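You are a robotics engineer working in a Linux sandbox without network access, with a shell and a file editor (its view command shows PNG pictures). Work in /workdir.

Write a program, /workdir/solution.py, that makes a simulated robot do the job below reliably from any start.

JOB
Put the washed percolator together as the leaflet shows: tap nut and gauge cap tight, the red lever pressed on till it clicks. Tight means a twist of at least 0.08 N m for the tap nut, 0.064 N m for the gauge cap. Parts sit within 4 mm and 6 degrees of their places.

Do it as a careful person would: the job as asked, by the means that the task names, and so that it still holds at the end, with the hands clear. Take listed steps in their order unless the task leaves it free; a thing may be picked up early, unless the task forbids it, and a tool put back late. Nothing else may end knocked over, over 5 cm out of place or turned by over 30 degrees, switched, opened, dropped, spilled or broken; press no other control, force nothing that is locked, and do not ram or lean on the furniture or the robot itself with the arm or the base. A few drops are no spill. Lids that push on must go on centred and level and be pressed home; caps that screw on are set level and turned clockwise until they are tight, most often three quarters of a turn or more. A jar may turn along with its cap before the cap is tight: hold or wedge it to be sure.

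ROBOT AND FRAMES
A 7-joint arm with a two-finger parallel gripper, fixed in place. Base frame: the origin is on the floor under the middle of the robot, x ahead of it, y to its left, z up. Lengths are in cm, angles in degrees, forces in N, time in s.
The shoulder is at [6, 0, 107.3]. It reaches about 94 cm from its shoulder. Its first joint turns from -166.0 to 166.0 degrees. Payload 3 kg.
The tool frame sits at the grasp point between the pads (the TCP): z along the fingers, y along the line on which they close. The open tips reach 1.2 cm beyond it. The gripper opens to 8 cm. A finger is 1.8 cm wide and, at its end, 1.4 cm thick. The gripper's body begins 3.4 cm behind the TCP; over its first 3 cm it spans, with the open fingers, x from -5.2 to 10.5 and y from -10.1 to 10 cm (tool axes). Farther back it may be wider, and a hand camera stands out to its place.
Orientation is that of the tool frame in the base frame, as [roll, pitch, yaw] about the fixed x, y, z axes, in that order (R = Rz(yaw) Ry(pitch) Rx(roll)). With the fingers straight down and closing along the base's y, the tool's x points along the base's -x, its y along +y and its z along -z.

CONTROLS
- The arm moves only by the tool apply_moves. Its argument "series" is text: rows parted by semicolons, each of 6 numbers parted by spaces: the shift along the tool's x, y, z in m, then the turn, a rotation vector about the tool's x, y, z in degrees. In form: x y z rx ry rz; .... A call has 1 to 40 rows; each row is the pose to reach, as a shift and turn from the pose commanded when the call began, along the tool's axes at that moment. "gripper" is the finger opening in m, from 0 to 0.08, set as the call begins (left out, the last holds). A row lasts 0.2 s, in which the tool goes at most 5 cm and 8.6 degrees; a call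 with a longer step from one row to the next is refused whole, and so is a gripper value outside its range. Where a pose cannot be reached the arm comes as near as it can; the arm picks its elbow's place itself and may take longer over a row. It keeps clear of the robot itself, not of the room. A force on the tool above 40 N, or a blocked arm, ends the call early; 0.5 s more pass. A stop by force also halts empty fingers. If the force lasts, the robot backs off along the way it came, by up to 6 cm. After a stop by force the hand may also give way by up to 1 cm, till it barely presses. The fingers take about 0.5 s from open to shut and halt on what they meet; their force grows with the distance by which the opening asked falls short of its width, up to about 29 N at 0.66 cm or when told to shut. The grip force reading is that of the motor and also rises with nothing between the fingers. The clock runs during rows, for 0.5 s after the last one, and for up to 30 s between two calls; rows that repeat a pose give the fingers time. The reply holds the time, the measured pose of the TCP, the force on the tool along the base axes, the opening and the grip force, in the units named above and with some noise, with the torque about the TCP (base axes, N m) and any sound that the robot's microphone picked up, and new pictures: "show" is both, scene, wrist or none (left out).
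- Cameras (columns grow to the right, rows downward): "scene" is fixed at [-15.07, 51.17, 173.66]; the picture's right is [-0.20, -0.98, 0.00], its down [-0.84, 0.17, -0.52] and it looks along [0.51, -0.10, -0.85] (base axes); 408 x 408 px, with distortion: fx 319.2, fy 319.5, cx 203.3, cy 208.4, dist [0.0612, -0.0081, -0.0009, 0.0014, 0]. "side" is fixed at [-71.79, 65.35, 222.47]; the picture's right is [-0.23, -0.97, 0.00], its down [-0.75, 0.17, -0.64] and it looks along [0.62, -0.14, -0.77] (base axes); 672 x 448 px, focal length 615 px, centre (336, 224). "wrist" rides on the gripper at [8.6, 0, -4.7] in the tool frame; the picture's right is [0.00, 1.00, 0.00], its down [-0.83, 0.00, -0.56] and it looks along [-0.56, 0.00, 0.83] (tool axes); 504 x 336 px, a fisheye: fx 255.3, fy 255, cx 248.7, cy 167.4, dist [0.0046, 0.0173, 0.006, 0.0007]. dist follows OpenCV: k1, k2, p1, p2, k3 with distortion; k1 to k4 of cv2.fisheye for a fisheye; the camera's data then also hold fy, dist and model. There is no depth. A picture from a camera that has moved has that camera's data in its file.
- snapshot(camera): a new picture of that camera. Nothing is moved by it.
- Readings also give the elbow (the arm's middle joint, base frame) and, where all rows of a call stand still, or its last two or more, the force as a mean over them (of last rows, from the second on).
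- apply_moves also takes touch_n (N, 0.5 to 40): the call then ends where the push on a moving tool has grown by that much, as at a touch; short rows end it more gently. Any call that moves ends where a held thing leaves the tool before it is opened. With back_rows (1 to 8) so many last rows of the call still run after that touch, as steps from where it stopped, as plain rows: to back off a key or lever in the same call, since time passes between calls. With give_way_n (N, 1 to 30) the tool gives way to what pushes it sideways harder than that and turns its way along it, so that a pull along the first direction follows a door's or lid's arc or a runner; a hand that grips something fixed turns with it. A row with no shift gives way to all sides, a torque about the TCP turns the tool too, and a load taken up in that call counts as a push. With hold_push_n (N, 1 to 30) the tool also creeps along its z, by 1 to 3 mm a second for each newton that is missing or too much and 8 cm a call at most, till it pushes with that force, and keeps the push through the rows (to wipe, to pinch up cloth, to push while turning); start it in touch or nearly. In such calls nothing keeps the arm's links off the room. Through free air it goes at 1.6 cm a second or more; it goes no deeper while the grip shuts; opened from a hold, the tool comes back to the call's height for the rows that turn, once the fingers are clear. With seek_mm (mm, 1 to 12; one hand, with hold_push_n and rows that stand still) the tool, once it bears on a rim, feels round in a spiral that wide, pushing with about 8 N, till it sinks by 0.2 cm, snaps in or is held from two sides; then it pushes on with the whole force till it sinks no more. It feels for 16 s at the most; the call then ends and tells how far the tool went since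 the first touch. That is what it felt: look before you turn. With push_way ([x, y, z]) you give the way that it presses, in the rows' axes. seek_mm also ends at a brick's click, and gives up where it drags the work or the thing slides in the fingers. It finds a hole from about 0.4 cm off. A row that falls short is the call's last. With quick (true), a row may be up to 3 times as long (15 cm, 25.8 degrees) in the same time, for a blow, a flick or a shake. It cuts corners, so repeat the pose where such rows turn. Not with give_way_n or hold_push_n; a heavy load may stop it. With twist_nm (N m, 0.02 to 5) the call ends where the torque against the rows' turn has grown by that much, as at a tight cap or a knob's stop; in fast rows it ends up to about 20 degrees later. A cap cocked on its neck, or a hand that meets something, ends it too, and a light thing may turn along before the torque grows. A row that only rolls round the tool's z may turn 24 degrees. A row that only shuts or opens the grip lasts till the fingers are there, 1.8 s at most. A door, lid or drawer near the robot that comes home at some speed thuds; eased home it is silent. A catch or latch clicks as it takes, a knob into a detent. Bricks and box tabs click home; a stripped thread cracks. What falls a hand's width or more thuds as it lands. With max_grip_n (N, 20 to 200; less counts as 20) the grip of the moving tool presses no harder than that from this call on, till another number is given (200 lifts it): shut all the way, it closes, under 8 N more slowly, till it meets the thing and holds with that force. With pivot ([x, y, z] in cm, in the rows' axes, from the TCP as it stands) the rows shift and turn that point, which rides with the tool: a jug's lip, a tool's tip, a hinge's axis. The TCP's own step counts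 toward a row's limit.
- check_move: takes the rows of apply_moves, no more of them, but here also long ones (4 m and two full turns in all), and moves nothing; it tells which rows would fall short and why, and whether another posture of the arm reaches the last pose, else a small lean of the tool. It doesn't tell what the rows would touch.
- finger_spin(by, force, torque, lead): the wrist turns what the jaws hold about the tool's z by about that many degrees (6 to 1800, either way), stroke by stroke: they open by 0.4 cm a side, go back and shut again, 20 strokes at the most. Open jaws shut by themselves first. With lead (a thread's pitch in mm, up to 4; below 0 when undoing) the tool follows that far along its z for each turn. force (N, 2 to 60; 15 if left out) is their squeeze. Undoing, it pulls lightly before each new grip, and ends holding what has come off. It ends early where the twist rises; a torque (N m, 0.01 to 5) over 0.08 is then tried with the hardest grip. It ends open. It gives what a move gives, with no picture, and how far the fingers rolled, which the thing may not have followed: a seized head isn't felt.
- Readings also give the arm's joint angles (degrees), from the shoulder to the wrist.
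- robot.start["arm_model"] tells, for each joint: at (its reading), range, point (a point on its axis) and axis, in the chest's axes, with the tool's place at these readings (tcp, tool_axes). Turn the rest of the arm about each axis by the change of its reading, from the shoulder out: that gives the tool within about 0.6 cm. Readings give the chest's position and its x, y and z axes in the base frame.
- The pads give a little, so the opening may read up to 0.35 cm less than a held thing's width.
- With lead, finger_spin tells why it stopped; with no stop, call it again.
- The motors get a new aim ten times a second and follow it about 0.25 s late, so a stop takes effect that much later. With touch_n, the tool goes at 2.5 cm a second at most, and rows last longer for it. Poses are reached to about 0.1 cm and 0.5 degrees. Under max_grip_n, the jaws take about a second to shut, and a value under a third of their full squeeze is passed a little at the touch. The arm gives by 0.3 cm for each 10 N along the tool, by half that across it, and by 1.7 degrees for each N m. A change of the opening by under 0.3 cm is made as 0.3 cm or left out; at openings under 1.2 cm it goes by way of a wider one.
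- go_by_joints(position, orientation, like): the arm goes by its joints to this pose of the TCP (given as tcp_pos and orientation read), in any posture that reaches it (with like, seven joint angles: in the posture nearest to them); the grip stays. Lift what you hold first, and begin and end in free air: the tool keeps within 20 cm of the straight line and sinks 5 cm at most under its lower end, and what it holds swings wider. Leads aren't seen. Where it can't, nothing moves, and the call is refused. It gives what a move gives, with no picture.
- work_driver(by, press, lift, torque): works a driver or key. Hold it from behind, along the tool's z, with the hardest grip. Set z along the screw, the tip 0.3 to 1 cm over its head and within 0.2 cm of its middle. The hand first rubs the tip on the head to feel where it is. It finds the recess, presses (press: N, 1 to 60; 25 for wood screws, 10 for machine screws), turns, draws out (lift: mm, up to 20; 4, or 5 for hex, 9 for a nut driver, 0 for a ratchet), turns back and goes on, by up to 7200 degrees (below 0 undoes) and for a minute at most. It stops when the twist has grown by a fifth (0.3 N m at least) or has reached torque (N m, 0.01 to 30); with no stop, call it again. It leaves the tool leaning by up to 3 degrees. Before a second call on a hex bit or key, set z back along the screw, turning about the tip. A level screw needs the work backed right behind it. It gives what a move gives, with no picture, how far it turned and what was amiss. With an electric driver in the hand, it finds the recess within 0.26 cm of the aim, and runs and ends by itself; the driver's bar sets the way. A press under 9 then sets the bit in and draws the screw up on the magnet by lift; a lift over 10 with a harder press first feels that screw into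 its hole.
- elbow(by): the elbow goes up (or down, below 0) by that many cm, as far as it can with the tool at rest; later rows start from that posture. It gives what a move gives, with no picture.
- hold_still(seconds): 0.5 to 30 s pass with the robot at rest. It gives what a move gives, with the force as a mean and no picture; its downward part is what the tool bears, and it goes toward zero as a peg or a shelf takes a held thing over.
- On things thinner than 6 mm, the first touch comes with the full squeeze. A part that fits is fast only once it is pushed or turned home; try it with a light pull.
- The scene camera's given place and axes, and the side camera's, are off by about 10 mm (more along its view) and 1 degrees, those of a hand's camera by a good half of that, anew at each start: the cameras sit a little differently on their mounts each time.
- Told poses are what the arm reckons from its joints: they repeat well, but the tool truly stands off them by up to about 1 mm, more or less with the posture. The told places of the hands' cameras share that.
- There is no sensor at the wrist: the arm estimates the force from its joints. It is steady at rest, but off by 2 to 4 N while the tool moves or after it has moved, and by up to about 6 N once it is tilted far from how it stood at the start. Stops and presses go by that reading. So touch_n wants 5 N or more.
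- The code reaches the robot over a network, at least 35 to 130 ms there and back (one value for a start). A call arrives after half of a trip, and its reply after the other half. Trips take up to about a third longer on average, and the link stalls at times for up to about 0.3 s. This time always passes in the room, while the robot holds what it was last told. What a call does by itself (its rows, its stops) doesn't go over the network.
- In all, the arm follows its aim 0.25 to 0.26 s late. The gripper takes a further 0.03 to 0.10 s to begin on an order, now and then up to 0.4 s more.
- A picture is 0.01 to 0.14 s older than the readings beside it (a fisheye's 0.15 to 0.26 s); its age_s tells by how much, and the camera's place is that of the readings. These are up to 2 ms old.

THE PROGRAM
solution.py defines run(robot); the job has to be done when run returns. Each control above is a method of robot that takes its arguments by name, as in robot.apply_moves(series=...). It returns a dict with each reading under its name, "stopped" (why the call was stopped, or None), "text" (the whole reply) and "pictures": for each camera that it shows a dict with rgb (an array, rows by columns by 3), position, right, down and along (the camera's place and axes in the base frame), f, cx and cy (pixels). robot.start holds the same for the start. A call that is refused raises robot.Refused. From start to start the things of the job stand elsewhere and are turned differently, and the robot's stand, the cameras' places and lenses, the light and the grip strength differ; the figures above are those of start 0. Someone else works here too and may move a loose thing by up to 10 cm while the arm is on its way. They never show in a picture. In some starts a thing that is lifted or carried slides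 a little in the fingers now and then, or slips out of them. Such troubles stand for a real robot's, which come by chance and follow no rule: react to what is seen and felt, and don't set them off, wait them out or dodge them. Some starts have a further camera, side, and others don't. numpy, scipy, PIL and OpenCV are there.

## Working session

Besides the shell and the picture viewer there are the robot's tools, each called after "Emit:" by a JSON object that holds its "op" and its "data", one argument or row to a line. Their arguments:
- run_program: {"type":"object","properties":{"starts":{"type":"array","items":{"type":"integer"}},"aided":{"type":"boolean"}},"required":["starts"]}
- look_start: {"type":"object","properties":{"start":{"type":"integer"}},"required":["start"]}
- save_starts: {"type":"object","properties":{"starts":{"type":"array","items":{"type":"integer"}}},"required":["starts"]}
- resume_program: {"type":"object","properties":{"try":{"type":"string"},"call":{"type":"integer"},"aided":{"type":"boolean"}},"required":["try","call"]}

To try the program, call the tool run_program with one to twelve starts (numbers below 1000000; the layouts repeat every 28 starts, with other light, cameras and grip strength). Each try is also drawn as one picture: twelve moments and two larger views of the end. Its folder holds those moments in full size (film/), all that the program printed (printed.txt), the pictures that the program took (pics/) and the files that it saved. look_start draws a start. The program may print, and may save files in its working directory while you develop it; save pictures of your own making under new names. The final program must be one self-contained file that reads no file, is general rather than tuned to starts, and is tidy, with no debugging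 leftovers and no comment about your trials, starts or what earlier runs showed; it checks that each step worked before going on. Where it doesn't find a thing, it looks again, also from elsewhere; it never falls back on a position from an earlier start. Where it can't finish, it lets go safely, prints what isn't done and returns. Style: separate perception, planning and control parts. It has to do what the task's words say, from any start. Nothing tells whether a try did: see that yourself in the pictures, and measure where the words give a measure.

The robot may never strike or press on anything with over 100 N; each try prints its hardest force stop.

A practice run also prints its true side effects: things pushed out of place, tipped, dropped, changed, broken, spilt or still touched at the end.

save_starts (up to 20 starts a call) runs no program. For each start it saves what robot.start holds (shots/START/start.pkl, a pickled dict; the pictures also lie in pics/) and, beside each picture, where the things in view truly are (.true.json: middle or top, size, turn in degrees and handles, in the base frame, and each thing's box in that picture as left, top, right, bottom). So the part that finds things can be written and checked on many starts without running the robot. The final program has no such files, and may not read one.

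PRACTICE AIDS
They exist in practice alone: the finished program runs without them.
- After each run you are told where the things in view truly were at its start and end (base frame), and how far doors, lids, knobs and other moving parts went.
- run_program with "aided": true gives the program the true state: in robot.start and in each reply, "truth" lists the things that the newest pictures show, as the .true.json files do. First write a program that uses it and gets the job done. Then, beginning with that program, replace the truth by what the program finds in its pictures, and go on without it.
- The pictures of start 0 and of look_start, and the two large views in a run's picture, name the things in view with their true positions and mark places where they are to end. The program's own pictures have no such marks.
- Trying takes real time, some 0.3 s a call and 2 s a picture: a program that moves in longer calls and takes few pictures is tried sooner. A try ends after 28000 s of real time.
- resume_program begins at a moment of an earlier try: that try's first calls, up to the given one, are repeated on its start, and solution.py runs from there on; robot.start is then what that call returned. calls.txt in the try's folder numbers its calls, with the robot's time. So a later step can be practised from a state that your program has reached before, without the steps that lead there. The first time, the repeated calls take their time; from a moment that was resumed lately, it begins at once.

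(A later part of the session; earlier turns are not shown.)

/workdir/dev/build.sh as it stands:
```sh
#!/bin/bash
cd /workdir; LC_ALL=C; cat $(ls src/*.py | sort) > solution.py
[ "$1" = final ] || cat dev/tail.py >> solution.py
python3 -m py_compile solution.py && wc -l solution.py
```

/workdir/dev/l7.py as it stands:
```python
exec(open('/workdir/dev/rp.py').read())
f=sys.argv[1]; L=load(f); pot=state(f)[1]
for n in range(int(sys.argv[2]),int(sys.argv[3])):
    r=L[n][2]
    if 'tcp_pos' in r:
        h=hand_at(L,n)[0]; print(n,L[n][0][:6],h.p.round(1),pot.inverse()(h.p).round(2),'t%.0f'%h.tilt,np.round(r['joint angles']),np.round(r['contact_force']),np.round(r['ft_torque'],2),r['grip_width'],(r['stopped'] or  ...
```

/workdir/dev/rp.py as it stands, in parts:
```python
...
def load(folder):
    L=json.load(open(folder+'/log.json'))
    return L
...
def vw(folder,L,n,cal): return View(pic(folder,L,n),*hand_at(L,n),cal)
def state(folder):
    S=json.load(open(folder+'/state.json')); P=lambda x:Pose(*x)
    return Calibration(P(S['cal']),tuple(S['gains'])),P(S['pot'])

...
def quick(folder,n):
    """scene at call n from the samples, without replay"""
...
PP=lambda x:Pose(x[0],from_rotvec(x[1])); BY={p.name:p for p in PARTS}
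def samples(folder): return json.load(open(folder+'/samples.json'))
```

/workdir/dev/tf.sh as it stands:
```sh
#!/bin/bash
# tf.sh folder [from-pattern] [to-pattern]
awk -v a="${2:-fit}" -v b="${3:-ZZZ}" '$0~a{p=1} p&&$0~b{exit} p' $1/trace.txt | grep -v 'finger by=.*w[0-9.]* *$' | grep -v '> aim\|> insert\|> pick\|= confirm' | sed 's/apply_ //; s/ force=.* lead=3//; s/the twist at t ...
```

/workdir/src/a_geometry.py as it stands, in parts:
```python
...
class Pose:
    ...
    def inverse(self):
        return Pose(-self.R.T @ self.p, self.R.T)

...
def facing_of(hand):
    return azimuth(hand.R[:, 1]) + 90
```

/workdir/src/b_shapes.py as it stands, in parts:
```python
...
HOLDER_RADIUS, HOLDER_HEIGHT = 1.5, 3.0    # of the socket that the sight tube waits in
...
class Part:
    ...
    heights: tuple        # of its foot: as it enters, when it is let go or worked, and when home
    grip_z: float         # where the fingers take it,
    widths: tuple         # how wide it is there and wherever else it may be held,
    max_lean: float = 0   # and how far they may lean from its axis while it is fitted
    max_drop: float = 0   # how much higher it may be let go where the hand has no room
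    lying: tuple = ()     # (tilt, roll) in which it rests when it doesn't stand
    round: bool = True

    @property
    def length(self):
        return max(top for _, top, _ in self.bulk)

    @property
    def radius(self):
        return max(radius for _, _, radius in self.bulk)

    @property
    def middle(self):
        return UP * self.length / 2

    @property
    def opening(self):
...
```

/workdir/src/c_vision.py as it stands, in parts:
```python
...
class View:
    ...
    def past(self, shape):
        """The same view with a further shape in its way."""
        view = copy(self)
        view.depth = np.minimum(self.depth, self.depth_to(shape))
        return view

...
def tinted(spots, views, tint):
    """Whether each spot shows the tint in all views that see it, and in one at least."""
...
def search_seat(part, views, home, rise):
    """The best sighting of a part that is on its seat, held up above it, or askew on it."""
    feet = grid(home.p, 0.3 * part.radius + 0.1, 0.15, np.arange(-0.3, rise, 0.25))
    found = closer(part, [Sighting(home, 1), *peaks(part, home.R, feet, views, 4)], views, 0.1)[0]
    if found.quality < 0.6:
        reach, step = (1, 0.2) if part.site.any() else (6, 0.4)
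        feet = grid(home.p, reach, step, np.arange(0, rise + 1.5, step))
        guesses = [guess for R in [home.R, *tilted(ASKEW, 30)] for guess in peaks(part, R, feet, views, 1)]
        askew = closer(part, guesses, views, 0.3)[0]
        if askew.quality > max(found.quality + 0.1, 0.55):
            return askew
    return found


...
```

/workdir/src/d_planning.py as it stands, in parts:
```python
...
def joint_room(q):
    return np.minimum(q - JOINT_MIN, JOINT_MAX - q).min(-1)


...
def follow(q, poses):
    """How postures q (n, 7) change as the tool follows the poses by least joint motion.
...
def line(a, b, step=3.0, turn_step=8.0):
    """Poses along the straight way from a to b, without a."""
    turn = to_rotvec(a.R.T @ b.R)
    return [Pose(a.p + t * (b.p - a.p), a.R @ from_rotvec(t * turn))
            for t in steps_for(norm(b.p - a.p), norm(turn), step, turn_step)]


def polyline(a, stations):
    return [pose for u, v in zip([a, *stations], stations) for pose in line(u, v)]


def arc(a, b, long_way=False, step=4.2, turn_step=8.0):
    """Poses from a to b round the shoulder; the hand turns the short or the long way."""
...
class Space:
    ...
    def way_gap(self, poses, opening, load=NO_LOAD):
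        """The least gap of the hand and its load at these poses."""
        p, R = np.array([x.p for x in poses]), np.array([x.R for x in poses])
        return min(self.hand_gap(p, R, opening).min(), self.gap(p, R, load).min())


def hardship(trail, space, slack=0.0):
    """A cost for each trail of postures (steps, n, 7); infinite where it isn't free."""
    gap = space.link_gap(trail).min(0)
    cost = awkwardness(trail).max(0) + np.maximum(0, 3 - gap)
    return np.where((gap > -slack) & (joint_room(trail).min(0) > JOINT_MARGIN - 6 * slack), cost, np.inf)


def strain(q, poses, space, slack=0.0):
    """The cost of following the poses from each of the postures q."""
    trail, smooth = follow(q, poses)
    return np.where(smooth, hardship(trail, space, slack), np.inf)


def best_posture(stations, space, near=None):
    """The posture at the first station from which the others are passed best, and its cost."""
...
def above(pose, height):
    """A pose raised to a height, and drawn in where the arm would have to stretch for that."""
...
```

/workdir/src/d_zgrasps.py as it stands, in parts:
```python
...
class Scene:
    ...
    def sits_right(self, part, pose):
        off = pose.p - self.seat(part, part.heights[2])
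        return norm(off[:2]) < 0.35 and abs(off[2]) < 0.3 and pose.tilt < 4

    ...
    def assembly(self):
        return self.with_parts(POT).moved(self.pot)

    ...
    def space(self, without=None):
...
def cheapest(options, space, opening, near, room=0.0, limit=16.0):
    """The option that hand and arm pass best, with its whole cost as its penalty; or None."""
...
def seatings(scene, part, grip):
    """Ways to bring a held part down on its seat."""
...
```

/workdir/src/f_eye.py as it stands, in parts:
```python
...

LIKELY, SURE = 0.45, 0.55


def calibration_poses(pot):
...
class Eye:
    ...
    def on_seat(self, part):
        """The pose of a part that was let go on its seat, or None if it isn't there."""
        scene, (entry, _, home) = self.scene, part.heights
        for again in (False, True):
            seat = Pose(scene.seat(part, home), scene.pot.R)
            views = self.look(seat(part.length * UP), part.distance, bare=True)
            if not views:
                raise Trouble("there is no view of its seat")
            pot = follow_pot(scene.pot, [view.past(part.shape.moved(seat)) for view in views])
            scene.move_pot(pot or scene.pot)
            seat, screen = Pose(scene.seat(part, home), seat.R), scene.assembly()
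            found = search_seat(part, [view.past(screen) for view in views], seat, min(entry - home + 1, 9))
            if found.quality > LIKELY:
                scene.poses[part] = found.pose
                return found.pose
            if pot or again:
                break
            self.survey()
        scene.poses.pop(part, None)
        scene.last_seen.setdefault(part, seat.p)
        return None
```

```bash
cd /workdir && grep -H 'search_seat \(gauge cap\|tap lever\) .v q0.[345]' runs/01[89]*/trace.txt runs/02*/trace.txt | sed 's/runs.//; s/.trace.txt: *//' | cut -c1-140; sed -n '/^def follow_pot/,/^def best_first/p' src/c_vision.py; grep -n 'radius > 3\|radius < 3' src/*.py
```

```text
019_start5= search_seat tap lever 2v q0.32 [17.77 -0.07 13.73] t0.6 y180 truth [19.2 -0.0] z13.2 t42
021_start2= search_seat gauge cap 2v q0.35 [9.40 10.13 24.47] t0.3 y0 truth [8.3 10.9] z23.6 t0
021_start2= search_seat gauge cap 2v q0.34 [9.20 9.90 24.99] t0.3 y0 truth [8.6 10.5] z23.6 t0
021_start2= search_seat gauge cap 2v q0.39 [9.08 9.75 24.13] t0.8 y-0 truth [8.6 10.3] z23.6 t0
021_start2= search_seat gauge cap 2v q0.41 [9.15 9.69 24.16] t0.8 y-0 truth [8.7 10.3] z23.6 t0
021_start2= search_seat gauge cap 2v q0.38 [9.27 9.93 23.62] t0.4 y-0 truth [8.8 10.4] z23.6 t0
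021_start2= search_seat gauge cap 2v q0.39 [9.11 9.77 24.08] t0.7 y-0 truth [8.7 10.3] z23.6 t0
022_start15= search_seat gauge cap 2v q0.45 [10.19 9.41 24.07] t0.3 y0 truth [9.9 9.4] z23.5 t20
022_start15= search_seat gauge cap 2v q0.42 [10.19 9.34 24.17] t0.3 y0 truth [9.8 9.5] z23.5 t20
022_start17= search_seat tap lever 2v q0.51 [17.46 -0.09 12.36] t0.3 y-1 truth [17.4 -0.0] z10.5 t1
022_start17= search_seat gauge cap 2v q0.30 [9.75 9.07 27.17] t0.3 y0 truth [15.7 -31.5] z0.8 t0
022_start18= search_seat gauge cap 2v q0.37 [10.01 9.78 26.56] t0.2 y0 truth [16.5 -22.7] z0.8 t0
022_start2= search_seat tap lever 2v q0.55 [17.55 -0.12 12.47] t0.4 y-7 truth [17.4 -0.0] z10.5 t2
def follow_pot(pot, views):
    """The pot's pose after a small push; None where the views don't bear it out."""
    pot = refine(POT, pot, views, (0.2, 0.2, 0.01, 0.01, 0.01, 0.7), pot, (6, *CLOSE_IN))
    return pot if agreement(POT, pot, views, least=0.1) > 0.5 else None


@dataclass
class Sighting:
    pose: Pose
    quality: float


def best_first(sightings):
src/c_vision.py:286:        likely = spots[tinted(spots + core, views, part.tint)] if part.radius < 3 else spots
src/c_vision.py:290:        if part.radius > 3 and found[0].quality > 0.7:
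src/d_zgrasps.py:24:            rim = (radius - size) * (spokes(0)[::2 if radius > 3 else 7] if radius > size else AXIS[None])
```

```bash
cd /workdir && python3 - <<'EOF'
p='src/b_shapes.py'; s=open(p).read()
s=s.replace('''    @property
    def middle(self):''','''    @property
    def wide(self):
        return self.radius > 3

    @property
    def middle(self):''')
open(p,'w').write(s)
p='src/c_vision.py'; s=open(p).read()
s=s.replace("likely = spots[tinted(spots + core, views, part.tint)] if part.radius < 3 else spots","likely = spots if part.wide else spots[tinted(spots + core, views, part.tint)]")
s=s.replace("if part.radius > 3 and found[0].quality > 0.7:","if part.wide and found[0].quality > CLEAR:")
s=s.replace('''@dataclass
class Sighting:''','''LIKELY, SURE, CLEAR = 0.45, 0.55, 0.72    # qualities of a sighting


@dataclass
class Sighting:''')
s=s.replace("max(found.quality + 0.1, 0.55)","max(found.quality + 0.1, SURE)")
open(p,'w').write(s)
p='src/f_eye.py'; s=open(p).read()
s=s.replace("LIKELY, SURE = 0.45, 0.55\n\n","")
s=s.replace("            if found.quality > LIKELY:\n                scene.poses[part] = found.pose","            if found.quality > (CLEAR if part.wide else LIKELY):\n                scene.poses[part] = found.pose")
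open(p,'w').write(s)
EOF
head -8 src/f_eye.py; dev/build.sh; cat > dev/t7.py <<'EOF'
exec(open('/workdir/dev/rp.py').read())
for f in sys.argv[1:]:
  f='runs/'+f; L=load(f); cal,_=state(f)
  for s in samples(f):
    if s['kind']=='search_seat' and s['q']<0.7:
        job=quick(f,s['ns'][0]-1); sc=job.scene; part=BY[s['part']]; sc.pot=PP(s['pot'])
        sc.fitted=[p for p in sc.fitted if p is not part and p in sc.poses and sc.sits_right(p,sc.poses[p])]
        V=[vw(f,L,n,cal).past(sc.assembly()) for n in s['ns']]; e,_,h=part.heights; t0=time.time()
        r=search_seat(part,V,PP(s['was']),min(e-h+1,9)); P=sc.pot.inverse()@r.pose
        print(f[5:],part.name,'was',s['q'],'now %.2f'%r.quality,P.p,'t%.0f'%P.tilt,s.get('truth',{}).get('tilt'),s.get('truth',{}).get('foot_top_z'),'%.0fs'%(time.time()-t0),flush=True)
EOF
(timeout 550 python3 dev/t7.py 022_start15 022_start17 > /tmp/a.txt 2>&1 & timeout 550 python3 dev/t7.py 022_start18 022_start2 > /tmp/b.txt 2>&1; wait); cat /tmp/a.txt /tmp/b.txt
```

```text
# ======================================================================================
# Control: looking
# ======================================================================================


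def calibration_poses(pot):
    """Hand poses round the pot, rolled and leant so that the camera's mount shows in the pictures."""
    return [pot @ hand_pose(p, facing, lean) for p, facing, lean in (
1812 solution.py
Traceback (most recent call last):
  File "/workdir/dev/t7.py", line 10, in <module>
    print(f[5:],part.name,'was',s['q'],'now %.2f'%r.quality,P.p,'t%.0f'%P.tilt,s.get('truth',{}).get('tilt'),s.get('truth',{}).get('foot_top_z'),'%.0fs'%(time.time()-t0),flush=True)
                                                                               ^^^^^^^^^^^^^^^^^^^^^
AttributeError: 'list' object has no attribute 'get'
Traceback (most recent call last):
  File "/workdir/dev/t7.py", line 10, in <module>
    print(f[5:],part.name,'was',s['q'],'now %.2f'%r.quality,P.p,'t%.0f'%P.tilt,s.get('truth',{}).get('tilt'),s.get('truth',{}).get('foot_top_z'),'%.0fs'%(time.time()-t0),flush=True)
                                                                               ^^^^^^^^^^^^^^^^^^^^^
AttributeError: 'list' object has no attribute 'get'
```

```bash
cd /workdir && sed -i "s/s.get('truth',{}).get('tilt'),s.get('truth',{}).get('foot_top_z')/s.get('truth')/" dev/t7.py; (timeout 550 python3 dev/t7.py 022_start15 022_start17 > /tmp/a.txt 2>&1 & timeout 550 python3 dev/t7.py 022_start18 022_start2 > /tmp/b.txt 2>&1; wait); cat /tmp/a.txt /tmp/b.txt | cut -c1-170
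```

```text
022_start15 tap plunger was 0.147 now 0.15 [17.14  0.21 12.82] t1 [[29.8, 52.3, 75.8], [74.4, 77.2], 90] 2s
022_start15 gauge cap was 0.448 now 0.69 [ 9.45  9.57 24.26] t20 [[57.6, 34.0, 99.6], [97.5, 101.8], 20] 2s
022_start15 gauge cap was 0.424 now 0.70 [ 9.42  9.59 24.23] t20 [[57.6, 34.0, 99.6], [97.5, 101.8], 20] 2s
022_start15 pump stem was 0.386 now 0.36 [0.11 0.12 7.84] t1 [[82.9, 30.8, 81.3], [74.9, 87.7], 54] 7s
022_start15 pump stem was 0.398 now 0.37 [0.61 0.48 9.11] t1 [[82.9, 30.8, 81.3], [74.9, 87.7], 54] 7s
022_start17 tap nut was 0.281 now 0.28 [17.62 -0.75 10.98] t0 [[26.4, 47.7, 75.6], [73.9, 77.2], 159] 2s
022_start17 tap nut was 0.275 now 0.28 [17.55 -0.76 10.98] t0 [[26.4, 47.7, 75.6], [73.9, 77.2], 159] 2s
022_start17 tap lever was 0.088 now 0.09 [17.67 -0.09 12.44] t0 [[13.8, 53.2, 77.1], [74.8, 79.4], 0] 1s
022_start17 tap lever was 0.506 now 0.50 [17.46 -0.08 12.35] t0 [[34.6, 30.2, 86.8], [84.5, 89.1], 1] 2s
022_start17 sight tube was 0.139 now 0.14 [9.2  9.65 9.44] t1 [[51.3, 17.4, 83.1], [74.8, 91.4], 4] 4s
022_start17 sight tube was 0.65 now 0.65 [9.28 9.49 9.51] t1 [[47.0, 29.3, 91.9], [83.6, 100.2], 0] 0s
022_start17 gauge cap was 0.295 now 0.29 [ 9.75  9.08 27.18] t0 [[13.0, 53.2, 76.3], [74.8, 77.9], 0] 2s
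022_start17 gauge cap was 0.662 now 0.66 [ 9.52  9.5  23.68] t0 [[46.8, 28.7, 99.2], [97.6, 100.7], 0] 0s
022_start18 tap nut was 0.361 now 0.37 [17.32  0.55 13.13] t0 [[35.9, 50.0, 74.9], [74.0, 75.8], 0] 2s
022_start18 tap nut was 0.688 now 0.69 [17.5  -0.02 11.26] t0 [[42.3, 38.7, 86.1], [85.2, 87.0], 0] 0s
022_start18 sight tube was 0.657 now 0.66 [9.5  9.58 9.56] t1 [[54.6, 37.5, 91.9], [83.6, 100.2], 0] 0s
022_start18 gauge cap was 0.372 now 0.37 [ 8.98  9.7  24.03] t0 [[26.8, 55.3, 76.3], [74.8, 77.9], 0] 2s
022_start18 gauge cap was 0.681 now 0.67 [ 9.56  9.47 23.72] t1 [[54.7, 37.5, 99.2], [97.6, 100.7], 0] 0s
022_start2 tap plunger was 0.191 now 0.19 [17.49 -0.07  9.43] t0 [[24.5, 41.4, 1.0], [-0.3, 2.3], 90] 2s
022_start2 tap plunger was 0.162 now 0.16 [17.76 -0.16 12.89] t0 [[24.5, 41.4, 1.0], [-0.3, 2.3], 90] 2s
022_start2 tap nut was 0.374 now 0.37 [16.81  0.22 12.69] t0 [[41.3, 56.2, 76.9], [73.9, 79.8], 90] 4s
022_start2 tap nut was 0.362 now 0.36 [16.74  0.21 12.56] t0 [[41.3, 56.2, 76.9], [73.9, 79.8], 90] 2s
022_start2 tap lever was 0.1 now 0.09 [17.53  0.02 12.42] t0 [[13.9, 59.3, 77.1], [74.8, 79.4], 0] 1s
022_start2 tap lever was 0.546 now 0.53 [17.55 -0.12 12.46] t0 [[40.5, 29.9, 86.9], [84.5, 89.2], 2] 1s
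022_start2 sight tube was 0.694 now 0.70 [9.34 9.75 9.61] t1 [[53.0, 29.0, 91.9], [83.6, 100.2], 0] 0s
022_start2 gauge cap was 0.678 now 0.68 [ 9.5   9.48 23.7 ] t0 [[52.9, 28.9, 99.2], [97.6, 100.7], 0] 0s
022_start2 spreader plate was 0.648 now 0.37 [ 0.49 -0.33 20.07] t2 [[65.9, 30.7, 75.8], [73.8, 77.8], 7] 11s
```

Emit:
{"op": "run_program", "data": {
  "starts": [15,17,18,21,23,25,26,2,12,16],
  "aided": true
}}

```text
start 15: the program ran to its end; ended at 977 s after 365 calls; force stops 0; side effects: none; picture: runs/023_start15/film.png
truly, at the start (base frame, cm): percolator middle [54.7, 44.6, 86.3], turned -43.0 degrees; tap plunger middle [17.1, 66.0, 77.2], turned 151.0 degrees; sight tube middle [67.6, 20.4, 83.1], turned -42.0 degrees; pump stem middle [91.3, 21.5, 82.4], turned -18.0 degrees; filter basket middle [81.8, 31.5, 77.3], turned -42.0 degrees; spreader plate middle [79.5, 13.0, 75.8], turned -42.0 degrees; percolator lid middle [34.4, 67.5, 77.4], turned -43.0 degrees; tap nut middle [22.0, 57.9, 75.7], turned 41.0 degrees; tap lever middle [25.3, 52.0, 75.8], turned -108.0 degrees; gauge cap middle [33.1, 48.9, 76.3], turned -81.0 degrees
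truly, at the end (base frame, cm): percolator middle [54.6, 44.4, 86.3], turned -44.0 degrees; tap plunger middle [45.6, 34.8, 85.8], turned -178.0 degrees; sight tube middle [58.0, 34.0, 91.9], turned -26.0 degrees; pump stem middle [57.6, 47.6, 89.6], turned -32.0 degrees; filter basket middle [57.7, 47.6, 91.7], turned 19.0 degrees; spreader plate middle [57.6, 47.6, 95.2], turned 4.0 degrees; percolator lid middle [57.5, 47.5, 100.4], turned -71.0 degrees; tap nut middle [45.5, 34.9, 86.1], turned 140.0 degrees; tap lever middle [45.6, 34.8, 89.4], turned -43.0 degrees; gauge cap middle [57.9, 34.0, 99.2], turned -109.0 degrees
tap lever: a part slipped out of the fingers
The percolator is put together.

start 17: the program ran to its end; ended at 1067 s after 432 calls; force stops 0; side effects: none; picture: runs/023_start17/film.png
truly, at the start (base frame, cm): percolator middle [43.7, 39.7, 86.3], turned -44.0 degrees; tap plunger middle [3.0, 58.7, 77.3], turned -151.0 degrees; sight tube middle [51.6, 17.7, 83.1], turned -45.0 degrees; pump stem middle [84.5, 24.7, 81.6], turned 166.0 degrees; filter basket middle [66.3, 28.1, 77.3], turned -45.0 degrees; spreader plate middle [63.1, 9.8, 75.8], turned -45.0 degrees; percolator lid middle [23.5, 65.0, 77.4], turned -48.0 degrees; tap nut middle [9.4, 54.3, 75.7], turned -140.0 degrees; tap lever middle [6.8, 60.4, 75.8], turned -116.0 degrees; gauge cap middle [18.2, 47.1, 76.3], turned -48.0 degrees; teal parts tray middle [64.7, 18.7, 75.9], turned -45.0 degrees
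truly, at the end (base frame, cm): percolator middle [43.6, 39.5, 86.3], turned -44.0 degrees; tap plunger middle [34.5, 29.9, 85.8], turned -134.0 degrees; sight tube middle [46.9, 29.1, 91.9], turned -58.0 degrees; pump stem middle [46.6, 42.6, 89.6], turned -133.0 degrees; filter basket middle [46.6, 42.6, 91.7], turned 0.0 degrees; spreader plate middle [46.5, 42.6, 95.2], turned 46.0 degrees; percolator lid middle [46.5, 42.6, 100.4], turned 13.0 degrees; tap nut middle [34.5, 30.0, 86.1], turned -70.0 degrees; tap lever middle [34.5, 29.9, 89.4], turned -44.0 degrees; gauge cap middle [46.9, 29.1, 99.2], turned -74.0 degrees
spreader plate: a part slipped out of the fingers
spreader plate: a part slipped out of the fingers
The percolator is put together.

start 18: the program ran to its end; ended at 941 s after 400 calls; force stops 1, the hardest at 40 N; side effects: none; picture: runs/023_start18/film.png
truly, at the start (base frame, cm): percolator middle [51.6, 48.0, 86.3], turned -45.0 degrees; tap plunger middle [14.0, 59.4, 76.4], turned -32.0 degrees; sight tube middle [60.8, 25.5, 83.1], turned -41.0 degrees; pump stem middle [87.5, 29.4, 82.4], turned -41.0 degrees; filter basket middle [74.8, 36.9, 77.3], turned -41.0 degrees; spreader plate middle [72.8, 18.4, 75.8], turned -41.0 degrees; percolator lid middle [31.7, 73.3, 77.4], turned -46.0 degrees; tap nut middle [19.5, 64.7, 75.7], turned -126.0 degrees; tap lever middle [26.5, 46.4, 75.0], turned -40.0 degrees; gauge cap middle [26.9, 55.2, 76.3], turned -46.0 degrees
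truly, at the end (base frame, cm): percolator middle [51.5, 47.9, 86.3], turned -45.0 degrees; tap plunger middle [42.2, 38.7, 85.8], turned -4.0 degrees; sight tube middle [54.5, 37.5, 91.9], turned 4.0 degrees; pump stem middle [54.6, 51.0, 89.6], turned -39.0 degrees; filter basket middle [54.6, 51.0, 91.7], turned 4.0 degrees; spreader plate middle [54.6, 51.1, 95.2], turned -9.0 degrees; percolator lid middle [54.6, 51.1, 100.4], turned 14.0 degrees; tap nut middle [42.2, 38.7, 86.1], turned -39.0 degrees; tap lever middle [42.2, 38.7, 89.4], turned -45.0 degrees; gauge cap middle [54.6, 37.5, 99.2], turned 30.0 degrees
pump stem: a part slipped out of the fingers
spreader plate: a part slipped out of the fingers
The percolator is put together.

start 21: the program ran to its end; ended at 1009 s after 412 calls; force stops 0; side effects: none; picture: runs/023_start21/film.png
truly, at the start (base frame, cm): percolator middle [44.1, 47.3, 86.3], turned -45.0 degrees; tap plunger middle [6.8, 60.0, 76.5], turned 99.0 degrees; sight tube middle [54.4, 25.2, 83.1], turned -46.0 degrees; pump stem middle [78.9, 29.0, 82.4], turned -132.0 degrees; filter basket middle [69.4, 35.3, 77.3], turned -46.0 degrees; spreader plate middle [65.7, 17.0, 75.8], turned -46.0 degrees; percolator lid middle [22.6, 75.2, 77.4], turned -47.0 degrees; tap nut middle [8.3, 67.1, 75.7], turned -47.0 degrees; tap lever middle [14.1, 63.7, 75.8], turned -8.0 degrees; gauge cap middle [17.4, 57.3, 76.3], turned -47.0 degrees
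truly, at the end (base frame, cm): percolator middle [44.1, 47.1, 86.3], turned -45.0 degrees; tap plunger middle [34.7, 37.9, 85.8], turned 113.0 degrees; sight tube middle [47.1, 36.7, 91.9], turned -53.0 degrees; pump stem middle [47.1, 50.2, 89.6], turned -12.0 degrees; filter basket middle [47.1, 50.2, 91.7], turned -7.0 degrees; spreader plate middle [47.0, 50.1, 95.2], turned 13.0 degrees; percolator lid middle [47.0, 50.2, 100.4], turned 12.0 degrees; tap nut middle [34.7, 37.9, 86.1], turned 20.0 degrees; tap lever middle [34.7, 37.9, 89.4], turned -45.0 degrees; gauge cap middle [47.1, 36.7, 99.2], turned -79.0 degrees
sight tube: it does not sit right
spreader plate: a part slipped out of the fingers
The percolator is put together.

start 23: the program ran to its end; ended at 963 s after 388 calls; force stops 0; side effects: none; picture: runs/023_start23/film.png
truly, at the start (base frame, cm): percolator middle [35.3, 39.3, 86.3], turned -43.0 degrees; tap plunger middle [-4.3, 57.1, 77.2], turned -108.0 degrees; sight tube middle [44.5, 16.6, 83.1], turned -48.0 degrees; pump stem middle [79.1, 39.8, 81.6], turned -113.0 degrees; filter basket middle [59.8, 26.3, 77.3], turned -48.0 degrees; spreader plate middle [55.6, 8.1, 75.8], turned -48.0 degrees; percolator lid middle [14.8, 67.1, 77.4], turned -35.0 degrees; tap nut middle [2.6, 56.1, 75.7], turned -35.0 degrees; tap lever middle [7.8, 54.7, 75.8], turned 30.0 degrees; gauge cap middle [12.1, 47.2, 76.3], turned -24.0 degrees; teal parts tray middle [57.7, 17.0, 75.9], turned -48.0 degrees
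truly, at the end (base frame, cm): percolator middle [35.2, 39.1, 86.3], turned -44.0 degrees; tap plunger middle [26.1, 29.6, 85.8], turned -91.0 degrees; sight tube middle [38.5, 28.8, 91.9], turned -32.0 degrees; pump stem middle [38.2, 42.2, 89.6], turned -156.0 degrees; filter basket middle [38.2, 42.2, 91.7], turned -46.0 degrees; spreader plate middle [38.1, 42.2, 95.2], turned 14.0 degrees; percolator lid middle [38.2, 42.3, 100.4], turned -48.0 degrees; tap nut middle [26.2, 29.6, 86.1], turned -9.0 degrees; tap lever middle [26.1, 29.6, 89.4], turned 136.0 degrees; gauge cap middle [38.6, 28.8, 99.2], turned 37.0 degrees
The percolator is put together.

start 25: the program ran to its end; ended at 911 s after 365 calls; force stops 0; side effects: none; picture: runs/023_start25/film.png
truly, at the start (base frame, cm): percolator middle [68.6, 2.5, 86.3], turned -88.0 degrees; tap plunger middle [53.1, 47.2, 76.5], turned -141.0 degrees; sight tube middle [59.2, -21.5, 83.1], turned -86.0 degrees; pump stem middle [77.2, -39.4, 82.4], turned -134.0 degrees; filter basket middle [78.1, -27.1, 77.3], turned 87.0 degrees; spreader plate middle [62.6, -35.0, 75.8], turned -86.0 degrees; percolator lid middle [74.3, 35.5, 77.4], turned -180.0 degrees; tap nut middle [58.7, 37.4, 75.7], turned -92.0 degrees; tap lever middle [58.5, 30.5, 77.1], turned -92.0 degrees; gauge cap middle [57.1, 25.4, 76.3], turned 17.0 degrees
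truly, at the end (base frame, cm): percolator middle [68.5, 2.5, 86.3], turned -88.0 degrees; tap plunger middle [55.3, 2.1, 85.8], turned -125.0 degrees; sight tube middle [63.6, -7.2, 91.9], turned -40.0 degrees; pump stem middle [72.8, 2.6, 89.6], turned -72.0 degrees; filter basket middle [72.7, 2.6, 91.7], turned 134.0 degrees; spreader plate middle [72.7, 2.7, 95.2], turned -37.0 degrees; percolator lid middle [72.7, 2.7, 100.4], turned -118.0 degrees; tap nut middle [55.4, 2.1, 86.1], turned -11.0 degrees; tap lever middle [55.3, 2.1, 89.4], turned -87.0 degrees; gauge cap middle [63.6, -7.2, 99.2], turned 8.0 degrees
sight tube: it does not sit right
spreader plate: a part slipped out of the fingers
The percolator is put together.

start 26: the program ran to its end; ended at 561 s after 243 calls; force stops 0; side effects: pc tube on the floor; picture: runs/023_start26/film.png
truly, at the start (base frame, cm): percolator middle [48.0, 44.5, 86.3], turned -45.0 degrees; tap plunger middle [16.4, 54.4, 77.2], turned 142.0 degrees; sight tube middle [54.6, 21.2, 83.1], turned -48.0 degrees; pump stem middle [81.7, 35.0, 81.6], turned -48.0 degrees; filter basket middle [69.8, 30.9, 77.3], turned -48.0 degrees; spreader plate middle [65.6, 12.7, 75.8], turned -48.0 degrees; percolator lid middle [29.6, 68.8, 77.4], turned -48.0 degrees; tap nut middle [19.1, 58.3, 75.7], turned -47.0 degrees; tap lever middle [18.8, 46.9, 75.0], turned 150.0 degrees; gauge cap middle [24.2, 50.9, 76.3], turned -48.0 degrees
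truly, at the end (base frame, cm): percolator middle [48.0, 44.4, 86.3], turned -45.0 degrees; tap plunger middle [38.6, 35.1, 85.8], turned -168.0 degrees; sight tube middle [48.1, 17.8, 0.6], turned 104.0 degrees; pump stem middle [81.7, 35.0, 81.6], turned -48.0 degrees; filter basket middle [69.8, 30.9, 77.3], turned -48.0 degrees; spreader plate middle [65.6, 12.7, 75.8], turned -48.0 degrees; percolator lid middle [29.6, 68.8, 77.4], turned -48.0 degrees; tap nut middle [38.7, 35.2, 86.1], turned 23.0 degrees; tap lever middle [38.6, 35.1, 89.4], turned 135.0 degrees; gauge cap middle [24.2, 50.9, 76.3], turned -48.0 degrees
sight tube: there is no free way to the place
sight tube: there is no free way to the place
sight tube: there is no free way to the place
sight tube: there is no free way to the place
sight tube: there is no free way to the place
sight tube: there is no free way to the place
sight tube: there is no free way to the place
Stopped: the sight tube could not be fitted. Not done: sight tube, gauge cap, pump stem, filter basket, spreader plate, percolator lid

start 2: the program ran to its end; ended at 969 s after 376 calls; force stops 0; side effects: none; picture: runs/023_start2/film.png
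truly, at the start (base frame, cm): percolator middle [49.6, 39.4, 86.3], turned -44.0 degrees; tap plunger middle [14.3, 51.5, 76.4], turned 42.0 degrees; sight tube middle [61.7, 14.3, 83.1], turned -41.0 degrees; pump stem middle [87.5, 19.8, 82.4], turned -68.0 degrees; filter basket middle [75.6, 25.9, 77.3], turned -41.0 degrees; spreader plate middle [73.7, 7.3, 75.8], turned -41.0 degrees; percolator lid middle [32.7, 64.6, 77.4], turned -45.0 degrees; tap nut middle [18.8, 55.9, 75.7], turned -45.0 degrees; tap lever middle [13.2, 59.7, 75.8], turned 94.0 degrees; gauge cap middle [29.3, 45.3, 76.3], turned -94.0 degrees
truly, at the end (base frame, cm): percolator middle [49.5, 39.3, 86.3], turned -44.0 degrees; tap plunger middle [40.4, 29.8, 85.8], turned 72.0 degrees; sight tube middle [52.7, 29.0, 91.9], turned -10.0 degrees; pump stem middle [52.5, 42.4, 89.6], turned 24.0 degrees; filter basket middle [52.5, 42.4, 91.7], turned 20.0 degrees; spreader plate middle [52.5, 42.5, 95.2], turned 21.0 degrees; percolator lid middle [52.5, 42.5, 100.4], turned 32.0 degrees; tap nut middle [40.4, 29.8, 86.1], turned -35.0 degrees; tap lever middle [40.4, 29.8, 89.4], turned -44.0 degrees; gauge cap middle [52.8, 29.0, 99.2], turned -107.0 degrees
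The percolator is put together.

start 12: the program ran to its end; ended at 967 s after 396 calls; force stops 0; side effects: none; picture: runs/023_start12/film.png
truly, at the start (base frame, cm): percolator middle [48.0, 37.4, 86.3], turned -45.0 degrees; tap plunger middle [4.9, 56.9, 77.3], turned -178.0 degrees; sight tube middle [59.4, 10.6, 83.1], turned -35.0 degrees; pump stem middle [82.2, 19.9, 82.4], turned 55.0 degrees; filter basket middle [72.0, 23.6, 77.3], turned -35.0 degrees; spreader plate middle [72.1, 4.9, 75.8], turned -35.0 degrees; percolator lid middle [25.4, 64.3, 77.4], turned -36.0 degrees; tap nut middle [14.1, 51.8, 75.7], turned 53.0 degrees; tap lever middle [11.7, 56.8, 75.8], turned -98.0 degrees; gauge cap middle [23.7, 45.6, 76.3], turned -36.0 degrees
truly, at the end (base frame, cm): percolator middle [48.0, 37.3, 86.3], turned -45.0 degrees; tap plunger middle [38.8, 28.0, 85.8], turned -162.0 degrees; sight tube middle [51.2, 26.9, 91.9], turned 11.0 degrees; pump stem middle [51.0, 40.4, 89.6], turned 165.0 degrees; filter basket middle [51.0, 40.5, 91.7], turned 29.0 degrees; spreader plate middle [51.0, 40.4, 95.2], turned 26.0 degrees; percolator lid middle [51.0, 40.4, 100.4], turned 24.0 degrees; tap nut middle [38.8, 28.0, 86.1], turned 148.0 degrees; tap lever middle [38.8, 28.0, 89.4], turned 135.0 degrees; gauge cap middle [51.2, 26.9, 99.2], turned -41.0 degrees
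tap lever: the tap lever is no longer where it was
pump stem: a part slipped out of the fingers
The percolator is put together.

start 16: the program ran to its end; ended at 892 s after 349 calls; force stops 0; side effects: none; picture: runs/023_start16/film.png
truly, at the start (base frame, cm): percolator middle [51.6, 33.9, 86.3], turned -45.0 degrees; tap plunger middle [7.6, 53.2, 76.4], turned -178.0 degrees; sight tube middle [58.7, 10.6, 83.1], turned -45.0 degrees; pump stem middle [85.6, 42.1, 81.6], turned 99.0 degrees; filter basket middle [73.4, 21.1, 77.3], turned -45.0 degrees; spreader plate middle [70.1, 2.7, 75.8], turned -45.0 degrees; percolator lid middle [32.7, 57.5, 77.4], turned -45.0 degrees; tap nut middle [15.3, 52.1, 75.7], turned -28.0 degrees; tap lever middle [25.0, 46.7, 75.8], turned 57.0 degrees; gauge cap middle [26.9, 37.2, 76.3], turned -146.0 degrees
truly, at the end (base frame, cm): percolator middle [51.5, 33.7, 86.3], turned -45.0 degrees; tap plunger middle [42.2, 24.4, 85.8], turned -162.0 degrees; sight tube middle [54.6, 23.3, 91.9], turned -30.0 degrees; pump stem middle [85.6, 42.1, 81.6], turned 99.0 degrees; filter basket middle [73.4, 21.1, 77.3], turned -45.0 degrees; spreader plate middle [70.1, 2.7, 75.8], turned -45.0 degrees; percolator lid middle [32.7, 57.5, 77.4], turned -45.0 degrees; tap nut middle [42.2, 24.4, 86.1], turned 56.0 degrees; tap lever middle [42.2, 24.4, 89.4], turned -45.0 degrees; gauge cap middle [54.5, 23.2, 99.2], turned -175.0 degrees; blue parts tray middle [29.3, 54.1, 74.5], turned -45.0 degrees
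pump stem: there is no way to take it
pump stem: there is no way to take it
pump stem: there is no way to take it
pump stem: there is no way to take it
pump stem: there is no way to take it
pump stem: there is no way to take it
pump stem: there is no way to take it
Stopped: the pump stem could not be fitted. Not done: pump stem, filter basket, spreader plate, percolator lid
```

```bash
cd /workdir && dev/tf.sh runs/023_start26 'fit sight' | head -32; echo; dev/tf.sh runs/023_start16 'fit pump' | head -12; echo; grep -B8 -A6 'above 40\|40 N\|exceed' runs/023_start18/trace.txt | sed 's/^ *//' | cut -c1-190; for s in 21 25; do echo; dev/tf.sh runs/023_start$s 'fit sight' 'fit gauge' | grep 'seat\|held\|t=8'; done
```

```text
> fit sight tube #189
= search sight tube 2v q0.81 [16.14 21.14 0.78] t0.2 y135 truth [16.1 21.1] z0.8 t0
= plan_transfer 0.4 [16.13 21.08 16.78] t179.8 y74 1.3 [9.55 9.55 25.80] t180.0 y-79
#194 492s g=0.024 [15.96 20.53 23.58] F [-2 -0 -0] w2.36 
#200 502s t=8 [16.10 21.30 16.80] F [-1 -0 1] w2.36 
#201 503s g=0 [16.11 21.31 16.81] F [-1 -0 0] w1.14 
= sight_held q0.77 [0.11 0.03 16.02] lean -0.3 side -0.0 was [0.03 0.00 16.02] lean -0.0 side 0.0 dz-0.05 t0/0
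#205 go_by_joints REFUSED it found no way there; nothing moved
#207 go_by_joints REFUSED it found no way there; nothing moved
#209 go_by_joints REFUSED it found no way there; nothing moved
#211 go_by_joints REFUSED it found no way there; nothing moved
#213 go_by_joints REFUSED it found no way there; nothing moved
!! aim there is no free way to the place
!! attempt there is no free way to the place
> recover  #213
#216 go_by_joints REFUSED it found no way there; nothing moved
#218 go_by_joints REFUSED it found no way there; nothing moved
#220 go_by_joints REFUSED it found no way there; nothing moved
!! aim there is no free way to the place
!! attempt there is no free way to the place
> recover  #220
#223 go_by_joints REFUSED it found no way there; nothing moved
#225 go_by_joints REFUSED it found no way there; nothing moved
#227 go_by_joints REFUSED it found no way there; nothing moved
> recover  #227
> recover  #228
#231 go_by_joints REFUSED it found no way there; nothing moved
#233 go_by_joints REFUSED it found no way there; nothing moved
#235 go_by_joints REFUSED it found no way there; nothing moved
> recover  #235
#238 go_by_joints REFUSED it found no way there; nothing moved
> recover  #238

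> fit pump stem #257
#261 703s go_by_ [-19.43 10.49 23.90] F [0 -1 -1] w4.58 
= search pump stem 2v q0.60 [-25.75 18.28 0.08] t0.1 y135 truth [-25.7 18.3] z0.0 t0
= plan_transfer none
> rearrange pump stem #263
#265 711s go_by_ [13.04 -27.20 26.11] F [-0 -2 -1] w4.58 
= tray_spots 8
= plan_transfer none
!! rearrange there is no way to take it
!! attempt there is no way to take it
> recover  #269
#274 732s go_by_ [-19.57 10.56 23.96] F [-1 -1 1] w4.58 

= search tap lever 2v q0.80 [23.29 -18.86 1.12] t90.4 y95 truth [23.2 -16.6] z-0.1 t91
= plan_transfer none
> rearrange tap lever #115
= tray_spots 8
= plan_transfer 0.8 [23.22 -18.08 1.52] t180.0 y-173 2.2 [13.41 -39.53 2.25] t180.0 y-173
> pick tap lever #119
#120 365s apply_ gripper=0.0328 [15.01 -31.60 26.66] F [0 -1 1] w3.27 
= confirm [-0.13 0.02 0.00]
#126 375s apply_ touch_n=8 [23.33 -18.19 2.52] F [1 -1 1] w3.30 stopped in row 12: the force on the tool passed its limit at 40 N (the
#127 376s apply_ gripper=0 [23.33 -18.19 2.51] F [1 -1 0] w1.95 
= sight_held q0.62 [-0.75 0.03 1.38] lean 90.2 side 0.0 was [-0.76 0.00 1.40] lean 90.2 side 0.0 dz-0.04 t91/90
#131 385s apply_ touch_n=8 [13.41 -39.54 3.31] F [0 -1 2] w1.95 TOUCH
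#132 386s apply_ gripper=0.0315 [13.41 -39.53 3.30] F [1 -0 1] w3.15 
= search tap lever 2v q0.84 [12.87 -39.75 2.02] t91.7 y16 truth [15.0 -39.1] z0.7 t91
= plan_transfer none

#205 519s t=8 [12.66 22.89 16.74] F [-0 -1 -1] w2.45 
= sight_held q0.90 [0.09 -0.01 15.95] lean -0.2 side 0.0 was [0.10 0.00 15.98] lean -0.2 side 0.0 dz-0.02 t0/0
= sight_held q0.81 [0.13 -0.01 15.98] lean -0.4 side 0.1 was [0.09 -0.01 15.95] lean -0.2 side 0.0 dz-0.02 t0/0
= seat_shift [0.00 -0.01 0.00]
#215 539s t=8 [9.52 9.55 26.31] F [0 -0 -1] w1.12 
#216 540s t=8 [9.54 9.58 25.88] F [-0 -0 1] w1.12 
= search_seat sight tube 2v q0.73 [9.17 9.32 9.56] t1.4 y-0 truth [9.4 9.4] z9.6 t0
= search_seat sight tube 2v q0.69 [9.16 9.30 9.57] t1.3 y0 truth [9.4 9.4] z9.6 t0
#234 575s t=8 [9.74 9.61 26.34] F [-3 2 -1] w2.33 
= sight_held q0.63 [6.19 -0.13 15.64] lean -22.3 side 0.5 was [6.04 0.00 15.65] lean -21.9 side 0.0 dz-0.03 t1/1
= sight_held q0.81 [6.18 -0.36 15.61] lean -22.3 side 1.2 was [6.19 -0.13 15.64] lean -22.3 side 0.5 dz-0.05 t1/1
= seat_shift [0.07 0.01 0.00]
#241 593s t=8 [9.61 9.44 26.77] F [-2 1 -1] w1.07 
#242 594s t=8 [9.61 9.42 26.62] F [-1 0 -1] w1.07 
= search_seat sight tube 2v q0.69 [9.50 9.56 9.52] t0.2 y-0 truth [9.4 9.4] z9.6 t0

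#154 408s t=8 [14.50 23.73 16.84] F [-0 1 0] w2.44 
= sight_held q0.87 [0.01 0.03 16.04] lean 0.0 side 0.0 was [0.04 -0.00 16.05] lean -0.1 side 0.0 dz-0.02 t0/0
= sight_held q0.80 [0.01 0.00 16.05] lean 0.0 side 0.1 was [0.01 0.03 16.04] lean 0.0 side 0.0 dz-0.05 t0/0
= seat_shift [-0.00 0.03 -0.00]
#164 430s t=8 [9.54 9.55 26.04] F [0 1 -0] w1.10 
#165 431s t=8 [9.56 9.56 25.90] F [0 1 -0] w1.10 
= search_seat sight tube 2v q0.64 [9.18 9.40 9.54] t1.2 y-0 truth [9.5 9.5] z9.6 t0
= search_seat sight tube 2v q0.70 [9.14 9.43 9.57] t1.4 y0 truth [9.6 9.5] z9.6 t0
#183 462s t=8 [9.44 9.65 26.30] F [-0 2 -0] w2.31 
= sight_held q0.45 [-6.16 -0.15 15.58] lean 22.2 side 0.4 was [-6.12 -0.00 15.57] lean 22.1 side 0.0 dz-0.05 t0/1
= sight_held q0.60 [-6.11 -0.30 15.55] lean 22.1 side 1.0 was [-6.16 -0.15 15.58] lean 22.2 side 0.4 dz-0.05 t1/0
= seat_shift [-0.02 -0.04 0.00]
#193 482s t=8 [9.55 9.72 27.06] F [0 1 1] w1.10 
#194 483s t=8 [9.56 9.70 26.55] F [2 1 0] w1.10 
= search_seat sight tube 2v q0.69 [9.33 9.53 9.55] t0.6 y-0 truth [9.6 9.6] z9.6 t0
```

```bash
cd /workdir && python3 dev/l7.py runs/023_start26 194 216 | cut -c1-130; cat > dev/t6.py <<'EOF'
exec(open('/workdir/dev/rp.py').read())
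job=quick(sys.argv[1],int(sys.argv[2])); sc,arm=job.scene,job.arm; part=sc.held
tube=sc.pot([16.14,21.14,0.78]); sc.fixtures.append((*tube[:2], 0, HOLDER_RADIUS, tube[2] + HOLDER_HEIGHT))
sp=sc.space()
put=cheapest(seatings(sc,part,job.grip),sp,part.opening,arm.q); print(put.penalty, put.stations[0].p, put.posture, facing_of(put.hand), facing_of(arm.pose), arm.q)
start=arm.pose; goal=put.stations[0]; top=max(start.p[2],goal.p[2]); q=arm.q; onward=polyline(goal,put.stations[1:])
print('limit',best_posture(put.stations, sp)[1] + 1.5)
for height in (top, top + 3, top + 7, top + 12, top + 18):
    a, b = [x if height is None else above(x, height) for x in (start, goal)]
    rise, sink = line(start, a), line(b, goal)
    for lw in (False,True):
        ac=arc(a,b,lw); trail,smooth=follow(q[None],rise+ac+sink)
        print('%.0f'%height,lw,'gaps %.1f %.1f %.1f'%(sp.way_gap(rise,arm.width,arm.load), sp.way_gap(sink,arm.width,arm.load), sp.way_gap(ac,arm.width,arm.load)), smooth, hardship(trail,sp), strain(trail[-1],[goal,*onward],sp), np.round(trail[-1,0]), 'room %.0f'%joint_room(trail).min())
EOF
timeout 500 python3 dev/t6.py runs/023_start26 203
```

```text
194 apply_ [54.3 21.7 97.5] [16.03 20.5  23.58] t165 [ 79.  19. -61. 118.  27.  68.  20.] [-2. -0. -0.] [ 0.01 -0.24 -0.03] 2.36 
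195 apply_ [54.5 21.3 95.2] [16.19 21.01 21.25] t180 [ 96.  21. -73. 129.  28.  49.  64.] [-0.  0.  0.] [ 0.04 -0.05  0.19] 2.36 
197 apply_ [54.6 21.1 95.3] [16.22 21.22 21.39] t180 [ 96.  22. -74. 128.  28.  49.  64.] [ 0. -1. -0.] [0.18 0.06 0.12] 2.36 
198 apply_ [54.7 21.1 95.1] [16.22 21.24 21.21] t180 [ 95.  22. -73. 128.  28.  49.  64.] [-1.  0. -1.] [0.13 0.02 0.13] 2.36 
199 apply_ [54.6 21.1 95.2] [16.2  21.18 21.3 ] t179 [ 96.  21. -74. 129.  28.  48.  64.] [ 0. -0. -1.] [0.2  0.01 0.07] 2.36 
200 apply_ [54.7 21.1 90.7] [16.18 21.27 16.8 ] t180 [ 87.  26. -64. 129.  34.  44.  60.] [-1. -0.  1.] [-0.02  0.1   0.2 ] 2.36 
201 apply_ [54.7 21.1 90.7] [16.18 21.27 16.81] t180 [ 87.  26. -64. 129.  34.  44.  60.] [-1. -0.  0.] [0.   0.09 0.2 ] 1.14 
202 apply_ [54.7 21.1 95.7] [16.15 21.24 21.74] t180 [ 96.  21. -74. 128.  27.  49.  65.] [ 0. -0. -1.] [0.14 0.02 0.08] 1.14 
204 apply_ [ 54.7  21.1 120.6] [16.23 21.26 46.67] t180 [ 123.   21. -111.  105.   19.   84.   69.] [-1. -1.  0.] [ 0.11 -0.05  0.
206 apply_ [ 54.7  21.1 130.6] [16.19 21.22 56.67] t180 [ 118.   13. -105.   86.   13.   97.   74.] [-2.  1. -1.] [-0.09 -0.18  0.
208 apply_ [ 53.6  20.6 133.6] [17.37 20.83 59.66] t180 [ 118.   14. -107.   82.   13.  102.   74.] [-1. -1. -2.] [ 0.16 -0.17  0.
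210 apply_ [ 43.2  16.1 143.6] [27.8  16.65 69.63] t180 [ 128.   25. -132.   76.   21.  120.   64.] [-0.  0. -1.] [ 0.1  -0.09  0.
212 apply_ [ 43.2  16.1 143.6] [27.78 16.66 69.62] t180 [ 128.   25. -132.   76.   21.  120.   64.] [-0. -0. -1.] [ 0.11 -0.1   0.
214 apply_ [ 37.5  13.6 147.6] [33.63 14.42 73.62] t180 [ 131.   28. -142.   72.   22.  129.   60.] [ 0. -1.  0.] [0.2  0.11 0.19]
215 apply_ [ 37.5  13.6 147.6] [33.64 14.43 73.63] t180 [ 131.   28. -142.   72.   22.  129.   60.] [ 0. -1.  0.] [0.2  0.11 0.2 ]
1.470605091657115 [ 51.07  34.05 117.54] [ 59.71   0.12 -22.69 103.01   0.13  76.59 -23.  ] 239.99399999551056 119.79930186688148 [ 95.8  21.  -74.  128.2  26.8  49.2  64.7]
limit 1.6156816368110036
118 False gaps 2.8 2.7 2.7 [ True] [3.04] [5.11] [ 144.   -0. -107.  103.   -0.   77.  -23.] room 20
118 True gaps 2.8 2.7 2.7 [ True] [inf] [inf] [ 105.   66. -113.   98.   62.  107.  298.] room -179
121 False gaps 2.8 2.7 5.7 [ True] [3.09] [5.09] [ 144.   -0. -107.  103.   -0.   77.  -23.] room 20
121 True gaps 2.8 2.7 5.7 [ True] [inf] [inf] [ 104.   67. -114.   98.   63.  108.  297.] room -179
125 False gaps 2.8 2.7 9.7 [ True] [3.09] [4.76] [ 140.   -1. -102.  103.   -0.   77.  -23.] room 21
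125 True gaps 2.8 2.7 9.7 [ True] [inf] [inf] [ 104.   68. -114.   98.   64.  109.  297.] room -181
130 False gaps 2.8 2.7 14.7 [ True] [3.08] [1.58] [124.   2. -88. 103.   3.  77. -25.] room 24
130 True gaps 2.8 2.7 14.7 [ True] [inf] [inf] [ 103.   68. -114.   98.   64.  109.  297.] room -182
136 False gaps 2.8 2.7 21.3 [ True] [4.51] [5.96] [ 150.   -0. -113.  103.   -0.   77.  -23.] room 14
136 True gaps 2.8 2.7 21.3 [ True] [inf] [inf] [ 101.   73. -117.   97.   68.  113.  295.] room -179
```

```bash
cd /workdir && python3 - <<'EOF'
import glob,json,numpy as np
for f in sorted(glob.glob('runs/0[12]*/log.json')):
    L=json.load(open(f)); last=None; out=[]; ok=0; okh=0; prev=False
    for n,(name,k,r) in enumerate(L):
        if name=='go_by_joints':
            if 'joint angles' not in r:
                if len(out)<2: out.append('#%d %s w%.1f %s'%(n,np.round(last['joint angles']).astype(int).tolist(),last['grip_width'],np.round(last['tcp_pos']).astype(int).tolist()))
            else: ok+=1
        if isinstance(r,dict) and 'joint angles' in r: last=r
    if out: print(f[5:-9],ok,out)
EOF
grep -h 'go_by_joints' runs/023_start26/calls.txt | head -12 | cut -c1-260
```

```text
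020_start22 2 ['#151 [85, 59, 24, 64, -33, 109, -11] w1.9 [2, 60, 85]']
023_start23 8 ['#170 [82, 53, 34, 81, -51, 101, -21] w1.9 [0, 59, 85]']
023_start26 2 ['#205 [123, 21, -111, 105, 19, 84, 69] w1.1 [55, 21, 121]', '#207 [118, 13, -105, 86, 13, 97, 74] w1.1 [55, 21, 131]']
123 366.8 s go_by_joints
156 425.6 s go_by_joints
```

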